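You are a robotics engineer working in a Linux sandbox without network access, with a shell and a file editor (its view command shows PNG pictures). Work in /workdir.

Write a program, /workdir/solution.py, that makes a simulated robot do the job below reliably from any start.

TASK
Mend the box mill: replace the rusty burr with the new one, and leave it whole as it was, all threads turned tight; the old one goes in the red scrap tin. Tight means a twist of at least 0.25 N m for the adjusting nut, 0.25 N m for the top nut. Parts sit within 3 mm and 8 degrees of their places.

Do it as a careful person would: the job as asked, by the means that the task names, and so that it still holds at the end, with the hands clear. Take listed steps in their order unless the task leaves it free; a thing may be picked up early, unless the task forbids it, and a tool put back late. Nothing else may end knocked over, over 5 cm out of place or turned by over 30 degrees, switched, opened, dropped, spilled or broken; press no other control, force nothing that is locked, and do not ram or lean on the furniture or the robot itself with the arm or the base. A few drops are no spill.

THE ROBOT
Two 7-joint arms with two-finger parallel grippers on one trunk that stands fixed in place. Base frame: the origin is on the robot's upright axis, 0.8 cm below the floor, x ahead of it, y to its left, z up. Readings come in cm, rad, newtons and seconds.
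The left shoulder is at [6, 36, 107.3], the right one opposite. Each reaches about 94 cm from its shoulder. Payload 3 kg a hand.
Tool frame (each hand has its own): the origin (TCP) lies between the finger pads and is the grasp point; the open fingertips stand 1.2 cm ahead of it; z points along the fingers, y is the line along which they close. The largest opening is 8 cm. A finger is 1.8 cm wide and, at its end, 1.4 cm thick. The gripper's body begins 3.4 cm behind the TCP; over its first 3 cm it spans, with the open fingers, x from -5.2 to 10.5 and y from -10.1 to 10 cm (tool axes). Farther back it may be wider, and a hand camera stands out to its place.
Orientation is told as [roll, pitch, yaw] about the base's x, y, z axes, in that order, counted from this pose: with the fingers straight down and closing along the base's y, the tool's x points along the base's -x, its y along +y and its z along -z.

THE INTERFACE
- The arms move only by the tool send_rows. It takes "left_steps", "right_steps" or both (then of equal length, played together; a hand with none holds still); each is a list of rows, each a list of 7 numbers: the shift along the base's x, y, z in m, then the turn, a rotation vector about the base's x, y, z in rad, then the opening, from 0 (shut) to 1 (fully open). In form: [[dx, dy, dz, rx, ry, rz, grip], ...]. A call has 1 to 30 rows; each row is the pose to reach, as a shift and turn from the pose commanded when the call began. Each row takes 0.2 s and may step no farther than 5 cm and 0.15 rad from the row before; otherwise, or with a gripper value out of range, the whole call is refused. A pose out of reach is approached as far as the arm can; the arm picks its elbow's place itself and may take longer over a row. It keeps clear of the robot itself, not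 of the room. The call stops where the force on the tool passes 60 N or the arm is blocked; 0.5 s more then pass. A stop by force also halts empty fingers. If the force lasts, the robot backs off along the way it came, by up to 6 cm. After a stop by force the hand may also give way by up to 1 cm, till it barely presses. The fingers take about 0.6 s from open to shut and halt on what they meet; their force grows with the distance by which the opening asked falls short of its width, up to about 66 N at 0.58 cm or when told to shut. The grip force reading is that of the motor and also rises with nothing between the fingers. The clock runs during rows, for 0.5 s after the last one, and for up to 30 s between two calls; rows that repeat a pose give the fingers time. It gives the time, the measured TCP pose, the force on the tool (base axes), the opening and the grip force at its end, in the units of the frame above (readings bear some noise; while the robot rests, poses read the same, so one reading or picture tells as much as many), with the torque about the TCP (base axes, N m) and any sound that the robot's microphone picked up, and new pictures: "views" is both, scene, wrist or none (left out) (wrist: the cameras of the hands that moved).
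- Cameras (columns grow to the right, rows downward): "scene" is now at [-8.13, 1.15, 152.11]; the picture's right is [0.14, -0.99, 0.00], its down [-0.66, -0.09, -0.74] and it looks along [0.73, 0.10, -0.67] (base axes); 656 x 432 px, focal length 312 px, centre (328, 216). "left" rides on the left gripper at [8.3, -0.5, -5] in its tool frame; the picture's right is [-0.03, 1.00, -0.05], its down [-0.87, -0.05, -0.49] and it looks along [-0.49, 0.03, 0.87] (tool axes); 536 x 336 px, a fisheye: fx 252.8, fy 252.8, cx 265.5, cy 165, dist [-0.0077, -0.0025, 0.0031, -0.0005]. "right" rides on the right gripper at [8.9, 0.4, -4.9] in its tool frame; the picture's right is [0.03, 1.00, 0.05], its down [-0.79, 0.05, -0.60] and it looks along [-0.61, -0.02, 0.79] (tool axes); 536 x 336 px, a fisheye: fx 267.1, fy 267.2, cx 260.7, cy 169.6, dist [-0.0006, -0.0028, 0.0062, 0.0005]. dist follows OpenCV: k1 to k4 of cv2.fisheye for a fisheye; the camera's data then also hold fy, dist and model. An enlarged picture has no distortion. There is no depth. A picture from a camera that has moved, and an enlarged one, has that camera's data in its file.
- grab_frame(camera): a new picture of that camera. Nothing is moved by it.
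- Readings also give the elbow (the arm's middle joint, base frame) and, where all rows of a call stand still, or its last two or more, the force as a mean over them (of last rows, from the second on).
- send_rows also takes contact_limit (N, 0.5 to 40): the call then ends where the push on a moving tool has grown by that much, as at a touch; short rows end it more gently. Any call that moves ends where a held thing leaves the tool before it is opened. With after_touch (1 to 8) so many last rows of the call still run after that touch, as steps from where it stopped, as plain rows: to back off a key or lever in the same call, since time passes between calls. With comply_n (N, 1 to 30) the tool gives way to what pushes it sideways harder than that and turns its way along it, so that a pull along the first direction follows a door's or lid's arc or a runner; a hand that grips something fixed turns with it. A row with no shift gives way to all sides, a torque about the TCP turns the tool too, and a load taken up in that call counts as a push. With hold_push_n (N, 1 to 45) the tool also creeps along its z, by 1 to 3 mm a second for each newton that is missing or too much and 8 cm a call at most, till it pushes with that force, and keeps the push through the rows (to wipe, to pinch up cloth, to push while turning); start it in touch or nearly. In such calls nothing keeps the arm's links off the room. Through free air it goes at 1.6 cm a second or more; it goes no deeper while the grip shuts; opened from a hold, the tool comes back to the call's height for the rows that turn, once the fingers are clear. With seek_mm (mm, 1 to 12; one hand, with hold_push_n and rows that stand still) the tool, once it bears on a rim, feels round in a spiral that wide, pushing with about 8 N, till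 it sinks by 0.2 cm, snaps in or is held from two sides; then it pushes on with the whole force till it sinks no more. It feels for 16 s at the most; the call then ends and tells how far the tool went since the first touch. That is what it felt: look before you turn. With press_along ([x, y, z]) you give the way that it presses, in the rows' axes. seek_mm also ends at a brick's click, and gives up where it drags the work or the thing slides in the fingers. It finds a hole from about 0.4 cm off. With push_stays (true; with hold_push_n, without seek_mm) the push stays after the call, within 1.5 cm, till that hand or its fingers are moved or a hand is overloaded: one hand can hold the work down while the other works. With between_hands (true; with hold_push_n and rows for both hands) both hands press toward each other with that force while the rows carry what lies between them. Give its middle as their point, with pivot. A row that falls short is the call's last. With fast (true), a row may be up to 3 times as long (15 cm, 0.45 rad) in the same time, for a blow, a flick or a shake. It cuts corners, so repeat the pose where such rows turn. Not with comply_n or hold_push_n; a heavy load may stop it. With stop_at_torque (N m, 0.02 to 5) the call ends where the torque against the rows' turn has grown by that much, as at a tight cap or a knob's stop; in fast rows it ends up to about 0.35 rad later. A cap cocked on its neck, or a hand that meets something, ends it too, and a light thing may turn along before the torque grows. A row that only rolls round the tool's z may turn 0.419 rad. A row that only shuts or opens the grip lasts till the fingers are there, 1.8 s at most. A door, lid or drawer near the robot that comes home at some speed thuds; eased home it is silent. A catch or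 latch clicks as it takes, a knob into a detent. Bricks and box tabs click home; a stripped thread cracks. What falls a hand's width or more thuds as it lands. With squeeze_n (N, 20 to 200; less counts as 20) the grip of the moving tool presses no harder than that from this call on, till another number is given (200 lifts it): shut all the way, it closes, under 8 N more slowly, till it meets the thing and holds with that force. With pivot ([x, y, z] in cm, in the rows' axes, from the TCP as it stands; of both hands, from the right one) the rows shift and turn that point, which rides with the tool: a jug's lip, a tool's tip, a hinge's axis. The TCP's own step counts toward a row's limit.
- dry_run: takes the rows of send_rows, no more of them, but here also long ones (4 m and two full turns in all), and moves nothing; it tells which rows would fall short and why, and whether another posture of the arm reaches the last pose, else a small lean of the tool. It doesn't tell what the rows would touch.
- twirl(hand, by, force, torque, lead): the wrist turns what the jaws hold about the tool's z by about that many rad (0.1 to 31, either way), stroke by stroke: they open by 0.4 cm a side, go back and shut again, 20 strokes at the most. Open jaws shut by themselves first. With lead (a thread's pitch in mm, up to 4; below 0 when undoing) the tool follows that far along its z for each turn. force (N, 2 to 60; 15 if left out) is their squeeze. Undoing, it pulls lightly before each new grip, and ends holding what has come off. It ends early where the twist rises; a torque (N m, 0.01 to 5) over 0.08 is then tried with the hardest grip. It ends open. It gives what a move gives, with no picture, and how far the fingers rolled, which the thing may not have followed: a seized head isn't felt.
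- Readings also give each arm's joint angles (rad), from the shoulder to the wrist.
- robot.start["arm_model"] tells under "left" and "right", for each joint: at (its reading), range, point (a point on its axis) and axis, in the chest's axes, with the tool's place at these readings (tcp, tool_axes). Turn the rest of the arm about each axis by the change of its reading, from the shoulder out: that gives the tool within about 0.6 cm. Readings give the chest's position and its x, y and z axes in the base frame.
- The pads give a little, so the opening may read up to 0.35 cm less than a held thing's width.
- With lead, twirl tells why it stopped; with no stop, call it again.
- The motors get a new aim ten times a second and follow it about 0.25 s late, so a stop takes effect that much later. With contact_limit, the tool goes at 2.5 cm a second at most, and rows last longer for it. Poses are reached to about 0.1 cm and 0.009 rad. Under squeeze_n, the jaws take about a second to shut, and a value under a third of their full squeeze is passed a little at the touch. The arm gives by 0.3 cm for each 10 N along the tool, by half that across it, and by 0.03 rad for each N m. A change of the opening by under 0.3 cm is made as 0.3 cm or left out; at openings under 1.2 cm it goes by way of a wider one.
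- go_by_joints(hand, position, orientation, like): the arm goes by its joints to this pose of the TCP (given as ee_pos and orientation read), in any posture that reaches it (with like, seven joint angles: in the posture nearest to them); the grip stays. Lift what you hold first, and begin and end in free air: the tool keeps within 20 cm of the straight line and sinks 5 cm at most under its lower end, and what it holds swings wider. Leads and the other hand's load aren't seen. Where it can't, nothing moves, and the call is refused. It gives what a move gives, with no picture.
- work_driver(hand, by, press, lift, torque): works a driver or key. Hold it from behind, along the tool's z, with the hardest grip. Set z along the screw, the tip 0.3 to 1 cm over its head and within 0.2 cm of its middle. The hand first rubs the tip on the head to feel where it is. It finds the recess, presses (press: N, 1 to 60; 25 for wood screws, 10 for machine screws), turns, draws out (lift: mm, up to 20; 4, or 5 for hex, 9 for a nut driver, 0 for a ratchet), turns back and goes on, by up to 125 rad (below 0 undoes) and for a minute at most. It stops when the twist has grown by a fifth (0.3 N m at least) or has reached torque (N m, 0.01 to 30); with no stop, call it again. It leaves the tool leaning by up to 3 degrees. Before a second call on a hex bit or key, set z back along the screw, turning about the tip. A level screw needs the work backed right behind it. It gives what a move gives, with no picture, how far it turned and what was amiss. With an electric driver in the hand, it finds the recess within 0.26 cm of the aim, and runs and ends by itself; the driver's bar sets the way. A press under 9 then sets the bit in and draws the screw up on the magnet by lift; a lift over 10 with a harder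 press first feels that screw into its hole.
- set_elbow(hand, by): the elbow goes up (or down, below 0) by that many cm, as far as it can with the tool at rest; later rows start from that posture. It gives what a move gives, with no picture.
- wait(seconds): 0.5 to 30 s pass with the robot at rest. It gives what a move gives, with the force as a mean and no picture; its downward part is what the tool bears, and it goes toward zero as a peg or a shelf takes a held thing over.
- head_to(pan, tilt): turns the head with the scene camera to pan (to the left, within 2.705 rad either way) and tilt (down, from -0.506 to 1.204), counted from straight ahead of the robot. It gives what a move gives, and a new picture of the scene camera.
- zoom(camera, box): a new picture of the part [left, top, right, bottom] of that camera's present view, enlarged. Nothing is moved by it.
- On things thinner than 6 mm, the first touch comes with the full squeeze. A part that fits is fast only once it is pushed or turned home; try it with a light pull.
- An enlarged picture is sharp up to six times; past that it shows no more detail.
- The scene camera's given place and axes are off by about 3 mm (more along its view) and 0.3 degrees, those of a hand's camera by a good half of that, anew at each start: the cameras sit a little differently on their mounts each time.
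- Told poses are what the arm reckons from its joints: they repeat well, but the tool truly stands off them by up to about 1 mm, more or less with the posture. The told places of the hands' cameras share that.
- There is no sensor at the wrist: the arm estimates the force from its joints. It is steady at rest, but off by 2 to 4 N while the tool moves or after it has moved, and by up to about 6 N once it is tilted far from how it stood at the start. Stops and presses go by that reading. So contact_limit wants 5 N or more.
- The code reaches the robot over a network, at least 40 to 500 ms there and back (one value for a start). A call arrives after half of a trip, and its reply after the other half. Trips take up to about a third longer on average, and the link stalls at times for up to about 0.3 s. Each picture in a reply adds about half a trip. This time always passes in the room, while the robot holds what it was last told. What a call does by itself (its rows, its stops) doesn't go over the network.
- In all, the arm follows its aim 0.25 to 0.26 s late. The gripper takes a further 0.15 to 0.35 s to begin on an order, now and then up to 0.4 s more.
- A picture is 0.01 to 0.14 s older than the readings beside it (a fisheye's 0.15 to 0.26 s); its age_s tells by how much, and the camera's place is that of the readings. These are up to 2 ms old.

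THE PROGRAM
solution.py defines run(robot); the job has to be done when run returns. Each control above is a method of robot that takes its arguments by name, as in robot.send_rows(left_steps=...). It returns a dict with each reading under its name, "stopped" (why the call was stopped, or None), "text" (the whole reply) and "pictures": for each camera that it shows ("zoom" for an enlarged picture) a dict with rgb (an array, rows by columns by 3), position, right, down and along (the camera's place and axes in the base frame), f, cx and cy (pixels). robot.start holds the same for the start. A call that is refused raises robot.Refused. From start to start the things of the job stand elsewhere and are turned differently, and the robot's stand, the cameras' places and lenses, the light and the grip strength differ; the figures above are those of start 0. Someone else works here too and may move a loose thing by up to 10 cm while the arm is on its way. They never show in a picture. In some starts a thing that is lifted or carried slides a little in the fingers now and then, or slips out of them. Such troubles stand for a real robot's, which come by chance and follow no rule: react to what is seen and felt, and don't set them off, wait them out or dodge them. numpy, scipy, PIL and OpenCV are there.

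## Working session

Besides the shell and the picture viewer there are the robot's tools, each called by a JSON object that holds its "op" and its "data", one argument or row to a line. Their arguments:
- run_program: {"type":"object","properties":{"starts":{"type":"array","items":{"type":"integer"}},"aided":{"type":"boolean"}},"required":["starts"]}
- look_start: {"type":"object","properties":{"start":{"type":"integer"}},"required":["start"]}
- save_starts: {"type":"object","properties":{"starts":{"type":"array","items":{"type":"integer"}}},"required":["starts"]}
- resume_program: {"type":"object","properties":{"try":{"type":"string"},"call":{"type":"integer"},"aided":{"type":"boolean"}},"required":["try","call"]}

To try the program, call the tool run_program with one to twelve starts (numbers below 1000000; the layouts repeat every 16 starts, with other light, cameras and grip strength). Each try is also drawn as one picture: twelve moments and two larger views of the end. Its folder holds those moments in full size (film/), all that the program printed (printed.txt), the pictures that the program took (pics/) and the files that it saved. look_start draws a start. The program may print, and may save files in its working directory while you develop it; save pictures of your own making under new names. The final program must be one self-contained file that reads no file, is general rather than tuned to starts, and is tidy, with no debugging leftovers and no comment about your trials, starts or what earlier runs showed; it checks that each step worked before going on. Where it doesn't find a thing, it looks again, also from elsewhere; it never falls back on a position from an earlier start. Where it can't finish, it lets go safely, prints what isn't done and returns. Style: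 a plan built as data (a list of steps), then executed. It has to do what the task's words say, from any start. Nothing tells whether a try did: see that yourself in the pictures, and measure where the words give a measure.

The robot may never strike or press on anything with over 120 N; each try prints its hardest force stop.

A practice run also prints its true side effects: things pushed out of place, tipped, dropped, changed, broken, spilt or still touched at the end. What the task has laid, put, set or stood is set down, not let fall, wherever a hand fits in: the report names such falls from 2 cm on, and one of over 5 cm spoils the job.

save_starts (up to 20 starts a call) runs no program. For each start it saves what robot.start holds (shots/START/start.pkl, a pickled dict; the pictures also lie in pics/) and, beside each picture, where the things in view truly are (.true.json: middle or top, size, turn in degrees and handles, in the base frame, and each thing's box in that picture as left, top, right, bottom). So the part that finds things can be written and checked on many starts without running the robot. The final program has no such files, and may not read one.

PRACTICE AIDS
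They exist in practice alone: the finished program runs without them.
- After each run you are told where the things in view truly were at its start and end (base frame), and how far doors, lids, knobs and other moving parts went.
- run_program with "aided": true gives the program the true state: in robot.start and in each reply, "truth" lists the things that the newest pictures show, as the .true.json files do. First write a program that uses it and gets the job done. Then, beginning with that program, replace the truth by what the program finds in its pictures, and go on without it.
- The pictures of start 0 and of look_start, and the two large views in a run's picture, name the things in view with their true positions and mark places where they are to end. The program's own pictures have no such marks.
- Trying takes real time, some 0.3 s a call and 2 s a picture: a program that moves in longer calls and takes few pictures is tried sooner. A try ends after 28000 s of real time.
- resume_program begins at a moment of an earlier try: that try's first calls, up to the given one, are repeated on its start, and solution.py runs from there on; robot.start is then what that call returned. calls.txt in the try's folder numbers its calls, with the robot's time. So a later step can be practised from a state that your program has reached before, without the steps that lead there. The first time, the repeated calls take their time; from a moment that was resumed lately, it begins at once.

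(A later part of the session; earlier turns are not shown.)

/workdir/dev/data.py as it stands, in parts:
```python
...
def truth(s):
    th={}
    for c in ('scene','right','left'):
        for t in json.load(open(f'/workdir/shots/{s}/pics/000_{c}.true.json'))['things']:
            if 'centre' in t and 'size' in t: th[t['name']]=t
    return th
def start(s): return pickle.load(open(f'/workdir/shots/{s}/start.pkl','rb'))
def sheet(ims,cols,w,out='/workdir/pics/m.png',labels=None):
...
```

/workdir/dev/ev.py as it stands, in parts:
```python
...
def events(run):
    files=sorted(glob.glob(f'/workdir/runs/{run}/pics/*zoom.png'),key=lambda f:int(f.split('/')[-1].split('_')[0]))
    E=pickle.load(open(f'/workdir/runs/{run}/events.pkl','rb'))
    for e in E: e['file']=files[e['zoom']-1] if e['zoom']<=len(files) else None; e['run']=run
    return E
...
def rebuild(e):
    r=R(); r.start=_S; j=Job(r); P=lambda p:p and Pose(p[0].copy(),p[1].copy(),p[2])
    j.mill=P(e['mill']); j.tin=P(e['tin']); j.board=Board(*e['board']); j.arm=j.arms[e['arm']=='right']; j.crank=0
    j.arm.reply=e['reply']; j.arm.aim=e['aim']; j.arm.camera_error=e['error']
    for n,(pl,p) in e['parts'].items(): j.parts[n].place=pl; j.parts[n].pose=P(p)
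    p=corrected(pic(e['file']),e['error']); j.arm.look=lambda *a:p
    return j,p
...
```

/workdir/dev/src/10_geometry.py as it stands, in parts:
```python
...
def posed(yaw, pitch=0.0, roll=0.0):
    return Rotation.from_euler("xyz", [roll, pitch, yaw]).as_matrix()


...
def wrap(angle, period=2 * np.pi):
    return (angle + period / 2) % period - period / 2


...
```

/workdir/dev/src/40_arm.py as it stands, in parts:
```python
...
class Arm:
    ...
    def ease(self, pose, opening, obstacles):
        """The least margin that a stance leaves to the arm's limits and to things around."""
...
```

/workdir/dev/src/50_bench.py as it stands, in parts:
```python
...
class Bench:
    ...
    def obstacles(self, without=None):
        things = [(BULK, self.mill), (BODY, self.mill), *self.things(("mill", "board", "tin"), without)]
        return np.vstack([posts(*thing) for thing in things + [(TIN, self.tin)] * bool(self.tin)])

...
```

```bash
cd /workdir && grep -v '^    ' runs/027_start0/log.txt | cut -c1-190
```

```text
[291 t730 z0] == put on the handle | 
[291 t730 z0] grasp handle true [56.2, 35.0, 79.3] [77.2, 81.5] tilt 76 | 1.91 [3.05 0.65 1.3  0.72] 0.0 0.0
[294 t739 z1] on board handle sup 0.54 yaw -69.4 tilt 80.1 err [ 0.04  0.04 -0.03] true yaw -70.0 tilt 76 | 0.65 [0.42 0.54 0.37]
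[304 t767 z1] set down handle true [58.2, 39.9, 79.2] [77.7, 80.7] tilt 90 | -0.07
[308 t773 z2] spots | [ 0.5  58.87 37.81] [ 0.39 49.32 53.77] [ 0.52 58.84 37.77]
[310 t787 z3] on board handle sup 0.55 yaw -156.7 tilt 77.6 err [-0.05 -0.14  0.1 ] true yaw -157.0 tilt 76 | 0.82 [0.55 0.42 0.37 0.23]
[310 t787 z3] grasp handle true [58.3, 39.3, 79.3] [77.2, 81.5] tilt 76 | 4.61 [7.2 2.4 2.4 0.9] 1.57 -0.35
[313 t801 z4] on board handle sup 0.61 yaw -157.3 tilt 77.4 err [-0.05 -0.06  0.03] true yaw -157.0 tilt 76 | 0.98 [0.6  0.61 0.38]
[323 t829 z4] set down handle true [57.4, 36.3, 80.2] [77.9, 82.6] tilt 4 | -0.01
[325 t832 z4] grasp handle true [57.3, 36.2, 80.1] [78.0, 82.3] tilt 0 | 4.45 [3.05 0.   1.15 0.72] 0.0 0.0
[329 t848 z5] on board handle sup 0.56 yaw 102.1 tilt 5.6 err [0.11 0.04 0.04] true yaw 102.0 tilt 0 | 0.7 [0.56 0.53 0.27]
[336 t863 z6] mill sup 0.77 yaw -71.9 tilt 0.0 err [-0.1   0.07  0.03] true yaw -73.0 tilt 0 | 0.82
[338 t867 z7] in hand handle sup 0.53 yaw -68.4 tilt 6.1 err [-0.19 -0.07 -0.23] true yaw -68.0 tilt 1 | [0.08 0.04 0.02] 0.09 0.05
[340 t870 z7] entry handle true [64.4, 13.2, 96.2] [94.0, 98.4] tilt 1 | 0.06
[343 t876 z7] rest handle true [64.4, 13.1, 94.2] [92.0, 96.4] tilt 1 | 0.02
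[345 t879 z7] == point the handle as it was | 
[347 t881 z8] mill sup 0.80 yaw -72.3 tilt 0.0 err [-0.08  0.01  0.03] true yaw -73.0 tilt 0 | 0.91
[347 t881 z8] on mill handle sup 0.52 yaw -68.7 tilt 1.9 err [-0.08  0.08  0.24] true yaw -68.0 tilt 7 | 
[347 t881 z8] on mill handle sup 0.58 yaw -68.2 tilt 6.8 err [ 0.   -0.04 -0.17] true yaw -68.0 tilt 7 | 
[347 t881 z8] grasp top nut true [65.1, 35.3, 79.1] [78.0, 80.2] tilt 0 | 5.0 [0.   0.   2.3  0.72] 2.36 0.0
[350 t891 z9] on board top nut sup 0.77 yaw 156.2 tilt 0.2 err [-0.07  0.09  0.01] true yaw -69.0 tilt 0 | 1.0 [0.77]
[360 t920 z9] set down top nut true [69.9, -2.0, 79.1] [78.0, 80.2] tilt 0 | 0.02
[374 t955 z9] toppled top nut true [73.2, -1.3, 79.1] [78.0, 80.2] tilt 0 | -0.23
[374 t955 z9] == fetch top nut | 
[376 t958 z10] spots | [ 0.8  73.18 -1.26] [  0.58  69.45 -12.06] [  0.45  66.73 -13.83] [ 0.5  66.64 -6.94]
[378 t960 z11] on board top nut sup 0.78 yaw -180.0 tilt 0.0 err [0.08 0.04 0.01] true yaw -147.0 tilt 0 | 1.0 [0.78 0.56 0.67 0.46]
[378 t960 z11] grasp top nut true [73.2, -1.3, 79.1] [78.0, 80.2] tilt 0 | 3.96 [0.   0.   2.3  0.72] 5.89 0.0
[381 t970 z12] on board top nut sup 0.64 yaw -180.0 tilt 0.0 err [-0.   -0.08  0.01] true yaw -147.0 tilt 0 | 1.0 [0.64]
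[391 t999 z12] set down top nut true [71.4, -1.6, 79.1] [78.0, 80.2] tilt 0 | -0.0
```

{"op": "resume_program", "data": {
  "try": "026_start9",
  "call": 155,
  "aided": true
}}

```text
start 9: the program ran to its end; ended at 783 s after 135 calls; force stops 0; side effects: none; picture: runs/028_start9/film.png
truly, at the start (base frame, cm): wooden box mill middle [72.6, 25.9, 84.4], turned -101.0 degrees; new burr middle [67.7, 13.8, 78.5], turned -73.0 degrees; mill bridge middle [73.0, 25.9, 88.0], turned -101.0 degrees; box mill handle middle [72.3, 22.4, 91.3], turned -101.0 degrees; adjusting nut middle [73.0, 25.9, 88.9], turned -101.0 degrees; top nut middle [73.0, 25.9, 91.6], turned -101.0 degrees; rusty burr middle [73.0, 25.9, 85.9], turned -101.0 degrees; red scrap tin top [64.2, 0.3, 77.3], turned 1.0 degrees; red scrap tin middle [64.2, 0.3, 77.7], turned -89.0 degrees; measure button middle [60.1, 61.7, 78.7], slid to -0.0 (shut 0.0, open 0.3); laser measure middle [61.9, 61.5, 77.1], turned -4.0 degrees; mending board middle [70.6, 23.4, 76.3], turned -86.0 degrees
truly, at the end (base frame, cm): wooden box mill middle [72.5, 25.9, 84.4], turned -101.0 degrees; new burr middle [62.2, 46.2, 78.5], turned 92.0 degrees; mill bridge middle [68.5, 43.8, 77.4], turned -68.0 degrees; box mill handle middle [73.6, 6.9, 78.8], turned -45.0 degrees; adjusting nut middle [67.9, 13.6, 77.4], turned 179.0 degrees; top nut middle [62.7, 38.8, 77.9], turned 41.0 degrees; rusty burr middle [64.2, 0.3, 78.9], turned -112.0 degrees; red scrap tin top [64.1, 0.3, 77.3], turned 1.0 degrees; mending board middle [70.6, 23.4, 76.3], turned -86.0 degrees; measure button middle [60.1, 61.7, 78.7], slid to -0.0 (shut 0.0, open 0.3); laser measure middle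 [61.9, 61.5, 77.1], turned -4.0 degrees; glass water bottle middle [89.5, 61.1, 90.3], turned -12.0 degrees; red scrap tin middle [64.1, 0.3, 77.7], turned -89.0 degrees
truly, parts that move: measure button slides from 0 (shut) to 3 (open) mm: -0 at the start, -0 to -0 on the way, -0 at the end
topple new burr the hand met something on its way down
new burr True
topple adjusting nut the part slipped out of the fingers
adjusting nut True
topple top nut the part slipped out of the fingers
top nut True
t 782 calls 290 zooms 11 real 539 cpu 9
```

```bash
cd /workdir && grep -v '^    ' runs/028_start9/log.txt | cut -c1-190; grep -B3 '== fetch' runs/028_start9/log.txt | cut -c1-260
```

```text
[158 t420 z0] grasp new burr true [67.7, 13.8, 78.5] [76.9, 80.1] tilt 0 | 3.83 [0.  1.9 1.5 1. ] 1.57 0.68
[161 t429 z1] on board new burr sup 0.75 yaw -180.0 tilt 0.0 err [-0.05 -0.07  0.02] true yaw -73.0 tilt 0 | 0.68 [0.75]
[171 t458 z1] set down new burr true [61.7, 34.1, 78.5] [76.9, 80.1] tilt 0 | -0.03
[177 t478 z1] == fetch new burr | 
[177 t478 z1] grasp new burr true [61.7, 34.1, 78.5] [76.9, 80.1] tilt 0 | 3.96 [0.  1.9 1.5 1. ] 1.57 0.68
[180 t486 z2] on board new burr sup 0.73 yaw 5.5 tilt 0.3 err [-0.05  0.01  0.03] true yaw 114.0 tilt 0 | 0.68 [0.73]
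[189 t510 z2] set down new burr true [62.2, 46.2, 78.5] [76.9, 80.1] tilt 0 | 0.0
[191 t514 z2] grasp adjusting nut true [62.7, 40.3, 77.4] [76.9, 77.9] tilt 0 | 4.46 [0.   0.   3.3  0.72] 2.36 0.0
[194 t526 z3] on board adjusting nut sup 0.76 yaw 124.2 tilt 0.3 err [ 0.03 -0.11  0.05] true yaw 7.0 tilt 0 | 0.69 [0.76]
[204 t554 z3] set down adjusting nut true [62.8, 38.8, 77.4] [76.9, 77.9] tilt 0 | 0.0
[214 t584 z3] == fetch adjusting nut | 
[216 t588 z4] spots | [ 0.78 62.63 38.62]
[218 t590 z5] on board adjusting nut sup 0.93 yaw -180.0 tilt 0.0 err [-0.04 -0.05  0.05] true yaw 68.0 tilt 0 | 1.0 [0.93 0.48 0.46 0.45]
[218 t590 z5] grasp adjusting nut true [62.7, 38.7, 77.4] [76.9, 77.9] tilt 0 | 4.53 [0.   0.   3.3  0.72] 2.55 0.0
[221 t601 z6] on board adjusting nut sup 0.81 yaw -180.0 tilt 0.0 err [-0.01  0.02  0.05] true yaw 68.0 tilt 0 | 1.0 [0.81]
[231 t630 z6] set down adjusting nut true [67.9, 13.5, 77.4] [76.9, 77.9] tilt 0 | -0.01
[233 t633 z6] grasp top nut true [63.6, 10.2, 77.9] [76.9, 78.9] tilt 0 | 4.89 [0.   0.   2.3  0.72] 3.14 0.0
[236 t641 z7] on board top nut sup 0.73 yaw -127.9 tilt 0.1 err [ 0.02 -0.04  0.07] true yaw 115.0 tilt 0 | 0.98 [0.73]
[246 t668 z7] set down top nut true [62.9, 38.8, 77.9] [76.9, 78.9] tilt 0 | 0.22
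[256 t698 z7] == fetch top nut | 
[258 t702 z8] spots | [ 0.76 63.98 35.16]
[260 t704 z9] on board top nut sup 0.93 yaw -180.0 tilt 0.0 err [0.04 0.03 0.06] true yaw 11.0 tilt 0 | 1.0 [0.93 0.55 0.55 0.49]
[260 t704 z9] grasp top nut true [64.1, 35.2, 77.9] [76.9, 78.9] tilt 0 | 0.18 [0.   0.   2.3  0.72] 0.0 0.72
[263 t714 z10] on board top nut sup 0.83 yaw -180.0 tilt 0.0 err [-0.1   0.02  0.06] true yaw 11.0 tilt 0 | 1.0 [0.83]
[273 t738 z10] set down top nut true [62.9, 38.7, 77.9] [76.9, 78.9] tilt 0 | -0.0
[275 t742 z10] grasp top nut true [62.9, 38.7, 77.9] [76.9, 78.9] tilt 0 | 4.51 [0.   0.   2.3  0.72] 1.96 0.0
[278 t753 z11] on board top nut sup 0.70 yaw -175.2 tilt 0.2 err [-0.03 -0.05  0.07] true yaw 16.0 tilt 0 | 1.0 [0.7]
[288 t778 z11] set down top nut true [62.8, 38.8, 77.9] [76.9, 78.9] tilt 0 | -0.01
    175 t470.8 n28 p[61.74, 34.05, 84.8] d[ 0.03 -0.05  1.61] o[-0.014, -0.393, 1.082] F[0.2, 1.2, 1.3] Tz0.03 w3.6 q7 1.606 e[ 24  28 133] {'contact_limit': 10} STOP stopped in row 27 (left hand): the force on the tool changed by as much as was asked; the com
    176 t472.1 n4 p[61.75, 34.08, 84.76] d[ 0.04 -0.02  1.57] o[-0.018, -0.393, 1.077] F[-3.9, 2.7, 4.2] Tz-0.11 w3.6 q7 1.604 e[ 24  28 133] {'contact_limit': 10} STOP stopped in row 3 (left hand): the force on the tool changed by as much as was asked; the co
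    177 t477.8 n25 p[61.68, 34.14, 96.78] d[-0.03  0.04 -0.12] o[-0.002, -0.396, 1.075] F[0.5, -0.4, -0.8] Tz0.03 w3.6 q7 1.546 e[ 18  33 138] {'contact_limit': 10} 
[177 t478 z1] == fetch new burr | 
--
    212 t577.2 n15 p[62.79, 38.77, 84.5] d[-0.07  0.02  0.53] o[0.0, -0.225, 2.882] F[0.6, 0.9, 1.8] Tz0.09 w0.0 q7 -2.84 e[ 27  56 123] {} STOP stopped in row 4 (left hand): the held thing left the tool; the commanded pose is now the measured one
    213 t578.5 n2 p[62.8, 38.76, 84.51] d[ 0.01 -0.01  0.01] o[0.0, -0.225, 2.882] F[0.6, 1.1, 2.5] Tz0.08 w1.28 q7 -2.84 e[ 27  56 123] {'squeeze_n': 200} 
    214 t584.2 n25 p[62.76, 38.72, 96.88] d[-0.03 -0.05 -0.02] o[0.0, -0.225, 2.883] F[-0.1, -0.4, -0.1] Tz0.05 w1.28 q7 -2.911 e[ 24  54 128] {'contact_limit': 10} 
[214 t584 z3] == fetch adjusting nut | 
--
    254 t691.2 n15 p[62.96, 38.74, 84.52] d[0.07 0.02 0.55] o[-0.005, -0.121, 2.883] F[1.1, 0.7, -0.2] Tz0.01 w0.0 q7 -2.838 e[ 26  56 125] {} STOP stopped in row 5 (left hand): the held thing left the tool; the commanded pose is now the measured one
    255 t692.8 n2 p[62.94, 38.76, 84.53] d[-0.02  0.02  0.01] o[-0.005, -0.118, 2.885] F[1.2, 0.3, -0.4] Tz0.0 w1.28 q7 -2.838 e[ 26  56 125] {'squeeze_n': 200} 
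    256 t698.5 n25 p[62.9, 38.79, 96.9] d[-0.06  0.05 -0.  ] o[-0.003, -0.118, 2.885] F[1.5, 0.4, -0.1] Tz0.05 w1.28 q7 -2.929 e[ 22  54 130] {'contact_limit': 10} 
[256 t698 z7] == fetch top nut | 
```

```bash
cd /workdir && grep -E '^    (209|210|211|251|252|253) ' runs/028_start9/log.txt | cut -c1-200; grep -E '^    (36[5-9]|37[0-3]) ' runs/027_start0/log.txt | cut -c1-200; cat > /tmp/h.py <<'E'
import sys; sys.path.insert(0,'dev')
from ev import *
E=events('028_start9')
e=[e for e in E if e['tag']=='== fetch new burr'][0]
j,p=rebuild(e); h=j.parts['new burr']
for z in (88,87,86,84.8): print(z,j.arm.ease(np.array([61.74,34.05,z,1.082,-0.393]),3.6,j.obstacles(h)))
E
python3 /tmp/h.py
```

```text
    209 t570.3 n1 p[62.83, 38.74, 81.63] d[-0.03 -0.01  0.04] o[-0.002, -0.398, 2.885] F[0.7, 0.2, 2.2] Tz0.18 w5.4 q7 -3.351 e[ 31  36 128] {'contact_limit': 10} 
    210 t572.6 n8 p[62.86, 38.76, 78.53] d[ 0.    0.01 -0.06] o[-0.002, -0.398, 2.885] F[1.6, 1.3, 1.1] Tz0.2 w5.4 q7 -3.346 e[ 33  36 126] {'contact_limit': 7} 
    211 t574.1 n2 p[62.85, 38.77, 78.6] d[-0.01  0.02  0.01] o[-0.002, -0.396, 2.885] F[1.4, 1.5, 0.8] Tz0.18 w3.12 q7 -3.346 e[ 33  36 126] {'squeeze_n': 200} 
    251 t685.5 n1 p[62.91, 38.66, 81.62] d[ 0.02 -0.06  0.01] o[-0.002, -0.398, 2.882] F[0.6, 2.5, 2.1] Tz0.22 w4.36 q7 -3.037 e[ 31  47 125] {'contact_limit': 10} 
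    252 t687.8 n8 p[62.92, 38.65, 78.6] d[ 0.03 -0.07 -0.01] o[-0.002, -0.398, 2.882] F[1.2, 0.5, 2.5] Tz0.17 w4.36 q7 -3.021 e[ 32  48 124] {'contact_limit': 7} 
    253 t689.3 n2 p[62.91, 38.64, 78.57] d[ 0.02 -0.08 -0.04] o[-0.002, -0.4, 2.882] F[0.8, 1.1, 2.0] Tz0.21 w2.2 q7 -3.021 e[ 32  48 124] {'squeeze_n': 200} 
    365 t932.4 n16 p[68.55, -1.33, 89.85] d[-1.4   0.68  7.23] o[-0.047, -0.389, -2.804] F[0.6, -3.2, 0.8] Tz0.04 w4.67 q7 -2.203 e[ 36  26 115] {'contact_limit': 10} STOP hardest press of base, trunk
    366 t936.2 n15 p[69.91, -2.11, 82.66] d[-0.04 -0.1   0.04] o[-0.035, -0.389, -2.808] F[-0.2, -1.0, 1.4] Tz0.08 w4.67 q7 -2.262 e[ 36  22 107] {'contact_limit': 10} hardest press of base, trunk or 
    367 t938.7 n8 p[69.86, -2.08, 79.74] d[-0.09 -0.07  0.12] o[-0.033, -0.387, -2.808] F[1.7, -0.3, 1.0] Tz0.0 w4.67 q7 -2.327 e[ 35  22 105] {'contact_limit': 7} hardest press of base, trunk or arm 
    368 t940.3 n2 p[69.85, -2.07, 79.73] d[-0.1  -0.06  0.11] o[-0.033, -0.387, -2.808] F[1.6, -0.1, 1.1] Tz0.01 w2.33 q7 -2.327 e[ 35  22 105] {'squeeze_n': 200} hardest press of base, trunk or arm s
    369 t944.0 n15 p[70.07, -2.24, 85.07] d[ 0.12 -0.23  0.07] o[0.002, 1.204, -2.793] F[-0.1, 3.2, 1.1] Tz-0.45 w2.33 q7 -0.796 e[ 20   9 119] {} hardest press of base, trunk or arm so far: 40 N
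    370 t945.0 n2 p[69.87, -1.93, 85.07] d[-0.08  0.08  0.07] o[0.0, 1.204, -2.819] F[0.2, 2.0, 1.3] Tz-0.29 w2.33 q7 -0.761 e[ 20   9 119] {} hardest press of base, trunk or arm so far: 40 N
    371 t949.6 n28 p[69.95, -1.97, 81.61] d[-0.    0.04  2.11] o[0.038, 1.203, -2.78] F[1.8, 3.0, 2.4] Tz-0.47 w2.33 q7 -0.709 e[ 21   8 116] {'contact_limit': 7} STOP hardest press of base, trunk or 
    372 t951.1 n11 p[69.96, -1.99, 81.53] d[0.01 0.02 2.03] o[0.045, 1.199, -2.773] F[-0.1, 2.8, 4.2] Tz-0.47 w2.33 q7 -0.709 e[ 21   8 116] {'contact_limit': 7} STOP hardest press of base, trunk or a
    373 t952.5 n2 p[69.92, -2.02, 81.56] d[-0.03 -0.01  0.03] o[0.028, 1.197, -2.792] F[-0.5, 2.2, 6.4] Tz-0.41 w6.03 q7 -0.716 e[ 21   8 116] {'squeeze_n': 200} hardest press of base, trunk or arm so
88 1.6419187979825705
87 0.6568182183762308
86 -0.18717093284397457
84.8 -1.18536514323772
```

```bash
cd /workdir && grep -E '^    (36[3-6]) ' runs/027_start0/log.txt | cut -c1-500; grep -l 'hardest press' runs/*/log.txt; for f in $(grep -l 'hardest press' runs/*/log.txt); do echo $f; grep -m1 -B1 'hardest press' $f | cut -c1-300; done
```

```text
    363 t925.9 n7 p[66.48, 0.01, 99.8] d[-0.04 -0.02 -0.07] o[0.0, -0.4, -2.82] F[1.7, -1.6, 0.0] Tz-0.04 w4.67 q7 -2.182 e[ 34  29 122] {} hardest press of base, trunk or arm so far: 40 N
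    364 t931.0 n30 p[68.4, -1.34, 90.42] d[-0.98  0.33  4.92] o[-0.033, -0.393, -2.815] F[1.8, -5.3, 2.5] Tz-0.09 w4.67 q7 -2.208 e[ 36  26 116] {'contact_limit': 10} STOP hardest press of base, trunk or arm so far: 40 N stopped in row 23 (left hand): the force on the tool changed by as much as was asked; the commanded pose now lies on the row's line, as far along as the tool got
    365 t932.4 n16 p[68.55, -1.33, 89.85] d[-1.4   0.68  7.23] o[-0.047, -0.389, -2.804] F[0.6, -3.2, 0.8] Tz0.04 w4.67 q7 -2.203 e[ 36  26 115] {'contact_limit': 10} STOP hardest press of base, trunk or arm so far: 40 N stopped in row 4 (left hand): the force on the tool changed by as much as was asked; the commanded pose now lies on the row's line, as far along as the tool got
    366 t936.2 n15 p[69.91, -2.11, 82.66] d[-0.04 -0.1   0.04] o[-0.035, -0.389, -2.808] F[-0.2, -1.0, 1.4] Tz0.08 w4.67 q7 -2.262 e[ 36  22 107] {'contact_limit': 10} hardest press of base, trunk or arm so far: 40 N
runs/026_start0/log.txt
runs/027_start0/log.txt
runs/026_start0/log.txt
    176 t473.7 n25 p[69.28, 30.14, 99.81] d[ 0.06  0.   -0.06] o[0.0, 1.002, 1.011] F[1.7, -1.9, -2.3] Tz-0.22 w1.61 q7 0.771 e[ 34  39 124] {} 
    177 t480.3 n30 p[69.22, 30.08, 84.88] d[ 0.   -0.06 -0.04] o[0.002, 1.002, 1.009] F[1.2, -1.6, -0.5] Tz-0.19 w1.59 q7 0.637 e[ 37  39 118] {'contact_limit': 10} the left wrist leant on something, up to 42 N hardest press of base, trunk or arm so far: 40 N
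runs/027_start0/log.txt
[291 t730 z0] grasp handle true [56.2, 35.0, 79.3] [77.2, 81.5] tilt 76 | 1.91 [3.05 0.65 1.3  0.72] 0.0 0.0
    292 t733.0 n9 p[57.29, 36.32, 99.83] d[-0.03 -0.01 -0.04] o[0.002, -0.003, -1.226] F[-0.1, -1.4, 2.8] Tz0.19 w7.97 q7 -1.234 e[ 14  36 139] {} hardest press of base, trunk or arm so far: 40 N
```

```bash
cd /workdir && cat dev/src/30_room.py; cat > /tmp/h.py <<'E'
import sys; sys.path.insert(0,'dev')
from ev import *
import collections
D=collections.defaultdict(list)
for s in range(16):
    T=truth(s)
    for k in (16,32):
        if os.path.exists(f'/workdir/shots/{s+k}'): T={**truth(s+k),**T}
    for r in glob.glob(f'runs/*_start{s}/events.pkl'):
        T={**pickle.load(open(r,'rb'))[-1]['truth'],**T}
    B=T.get('mending board')
    if not B: print(s,'no board'); continue
    yaw=wrap(np.radians(B['yaw'])+np.pi/2,np.pi)
    for n,t in T.items():
        if 'size' in t and 'centre' in t:
            l=(np.array(t['centre'])-B['centre'])@posed(yaw); D[n].append([*l[:2],*t['size']])
for n,v in D.items():
    v=np.array(v); print(n,len(v),'x',v[:,0].min().round(1),v[:,0].max().round(1),'y',v[:,1].min().round(1),v[:,1].max().round(1),'size',v[:,2:].mean(0).round(1))
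E
python3 /tmp/h.py
```

```text
# ---------------------------------------------------------------- the board

BOARD_HALF, BOARD_THICKNESS = np.array([14.5, 31.7]), 1.2
WORKTOP_HEIGHT = 77.2


class Board:
    """The mending board: middle of its top, direction of its short side, half sides."""

    def __init__(self, middle, yaw, half):
        self.middle, self.yaw, self.half = middle, yaw, half

    def inset(self, points):
        """How far inside the board's edge the points lie."""
        local = (np.asarray(points) - self.middle) @ posed(self.yaw)
        return np.min(self.half - np.abs(local[..., :2]), -1)

    def grid(self, step):
        points = self.middle + level_grid(self.half.max(), step) @ posed(self.yaw).T
        return points[self.inset(points) > 1]

    def corners(self, margin):
        signs = np.array([[1, 1, 0], [1, -1, 0], [-1, -1, 0], [-1, 1, 0]])
        return self.middle + signs * [*(self.half + margin), 0] @ posed(self.yaw).T


def spot_mill(pic, height):
    """Roughly where the mill stands: a dark reddish box under a grey hopper, on an even ground."""
    x, y = np.meshgrid(np.arange(40, 100.0), np.arange(-60, 80.0))
    places = np.c_[x.ravel(), y.ravel(), np.full(x.size, height)]
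    ahead = (places - pic["position"]) * [1, 1, 0]
    ahead /= np.linalg.norm(ahead, axis=1, keepdims=True)
    colours = np.log(cv2.GaussianBlur(pic["rgb"].astype(np.float32), (0, 0), 1.2) + 6)

    def colours_at(offsets):
        points = [places + a * ahead + b * np.cross(UP, ahead) + c * UP for a, b, c in offsets]
        return cv2.remap(colours, (project(pic, points) - 0.5).astype(np.float32), None,
                         cv2.INTER_LINEAR)

    around = colours_at([(a, b, 0) for a in (-7, -3, 1, 5, 9) for b in (-9, 9)]
                        + [(-9.5, b, 0) for b in (-5, 0, 5)])
    ground = np.median(around, 0)
    box = colours_at([(-5, b, c) for b in (-4.5, -2.5, 2.5, 4.5) for c in (1, 3.5, 6, 8)]) - ground
    hopper = colours_at([r * heading(a) + 11 * UP for r in (3, 4.5) for a in range(6)]) - ground
    score = (np.exp(-np.sum((around - ground) ** 2, -1) / 0.3).mean(0)
             * (np.clip(-box[..., 1] / 0.6, 0, 1)
                * np.clip((box[..., 0] - box[..., 1] + 0.04) / 0.1, 0, 1)).mean(0)
             * (np.clip(-hopper[..., 0] / 0.4, 0, 1)
                * np.clip((hopper[..., 2] - hopper[..., 0]) / 0.25, 0, 1)).mean(0))
    return places[np.argmax(score)] if score.max() > 0.25 else None


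def find_board(pic, mill):
    """The board round the mill: a rectangle of straight edges with one colour inside."""
    chart = Chart(pic, mill, (45, 65), 0.4)
    away = np.linalg.norm(chart.points - mill, axis=-1)
    colour = np.median(chart.log[(away > 9) & (away < 13)], 0)
    tint = chart.log - colour
    alike = np.exp(-(tint.mean(-1) / 0.4) ** 2 - tint.var(-1) / 0.003)
    slopes = np.gradient(cv2.GaussianBlur(chart.log, (0, 0), 0.8), chart.cell, axis=(0, 1))

    def edges(yaw):
        along, across = (np.linalg.norm(slopes[0] * np.cos(a) + slopes[1] * np.sin(a), axis=-1)
                         for a in (yaw, yaw + np.pi / 2))
        return [np.clip((a - 3 * b) / 0.08, 0, 1) for a, b in ((along, across), (across, along))]

    found = []
    for yaw in np.radians(np.arange(-36, 37, 1.5)):
        local = chart.offsets(38, yaw)
        out = np.maximum(*(np.abs(local[k]) - BOARD_HALF[k] for k in (0, 1)))
        score = 2 * mean_under(alike, np.abs(out + 3) < 1.5)
        for axis, edge in enumerate(edges(yaw)):
            for sign in (1, -1):
                line = (np.abs(sign * local[axis] - BOARD_HALF[axis]) < 0.25) & (out < 0.25)
                score += cv2.dilate(mean_under(edge, line), np.ones((5, 9), np.uint8))
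        found.append((*chart.peak(score * (away < 22)), yaw))
    score, middle, yaw = max(found, key=lambda item: item[0])
    if score < 2.2:
        return None
    half = BOARD_HALF.copy()
    local = (chart.points - middle) @ posed(yaw)
    for axis, edge in enumerate(edges(yaw)):
        beside = np.abs(local[..., 1 - axis]) < BOARD_HALF[1 - axis] - 3
        places = BOARD_HALF[axis] + np.arange(-3.2, 3.3, 0.4)
        sides = []
        for sign in (1, -1):
            profile = np.array([edge[beside & (np.abs(sign * local[..., axis] - p) < 0.25)].mean()
                                for p in places])
            sides.append(places[np.argmax(profile >= 0.6 * profile.max())] + 0.3)
        half[axis] = np.mean(sides)
        middle = middle + posed(yaw)[:, axis] * (sides[0] - sides[1]) / 2
    return Board(middle, yaw, half)

Traceback (most recent call last):
  File "/tmp/h.py", line 10, in <module>
    T={**pickle.load(open(r,'rb'))[-1]['truth'],**T}
         ~~~~~~~~~~~~~~~~~~~~~~~~~^^^^
IndexError: list index out of range
```

```bash
cd /workdir && sed -i "s/T={\*\*pickle.load(open(r,'rb'))\[-1\]\['truth'\],\*\*T}/T={**([{'truth':{}}]+pickle.load(open(r,'rb')))[-1]['truth'],**T}/" /tmp/h.py && python3 /tmp/h.py; cat > /tmp/h2.py <<'E'
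import sys; sys.path.insert(0,'dev')
from ev import *
IM=[]
for s in (0,1,3,5,9,10):
    im=start(s)['pictures']['scene']['rgb']
    r=sorted(glob.glob(f'runs/0[12]*_start{s}/pics/00[1-6]_scene.png'))
    if r: im=cv2.imread(r[-1])[...,::-1]
    IM.append(cv2.resize(im[40:300,110:560],None,fx=1.5,fy=1.5))
sheet(IM,2,675)
E
python3 /tmp/h2.py
```

```text
wooden box mill 16 x -7.4 3.9 y -4.9 10.3 size [11.8 12.7 15.6]
new burr 16 x -13.8 -1.7 y -19.0 -1.4 size [3.4 3.4 3.3]
mill bridge 16 x -7.0 4.3 y -4.8 10.4 size [10.8  2.6  0.9]
box mill handle 16 x -6.7 4.2 y -8.2 6.8 size [9.5 2.5 4. ]
adjusting nut 16 x -7.0 4.3 y -4.8 10.4 size [3.4 3.4 1. ]
top nut 16 x -7.0 4.3 y -4.8 10.4 size [2.4 2.4 2.1]
rusty burr 16 x -7.0 4.3 y -4.8 10.4 size [3.4 3.4 3.3]
laser measure 16 x -14.1 0.7 y 38.6 44.7 size [9.  4.4 2.7]
red scrap tin 16 x -9.7 -0.8 y -26.8 -21.2 size [9.1 9.1 1.6]
mending board 16 x 0.0 0.0 y 0.0 0.0 size [63.2 28.8  1.2]
bottle stopper 15 x 20.8 25.3 y 27.3 37.6 size [3.4 3.4 2.7]
glass water bottle 16 x 20.8 25.3 y 27.3 37.7 size [ 8.6  8.6 30.5]
box mill leaflet 16 x 30.6 36.4 y -12.1 -7.4 size [42.  19.3 26.5]
orange half 16 x 10.9 24.8 y -49.9 -38.0 size [6.9 6.9 3.4]
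fruit plate 16 x 13.9 23.8 y -48.4 -40.6 size [20.1 20.1  2.1]
pickling board 15 x 15.0 19.6 y -19.9 -15.6 size [61.3 28.6  1.2]
yellow legal pad 15 x -5.7 7.0 y 57.5 65.1 size [26.2 23.6  0.7]
ballpoint pen 8 x -2.0 8.5 y 59.8 66.6 size [14.2  1.1  1.3]
glass globe vase 9 x 41.8 45.4 y 24.1 31.6 size [23.7 23.1 23.5]
cup of rice 5 x 14.5 21.8 y -69.0 -60.6 size [16.5  7.8  5.2]
pine cone 6 x 21.5 31.0 y 44.3 55.5 size [5.3 5.3 6.5]
cut glass bowl 1 x 28.8 28.8 y 49.9 49.9 size [20.5 20.  11.3]
```

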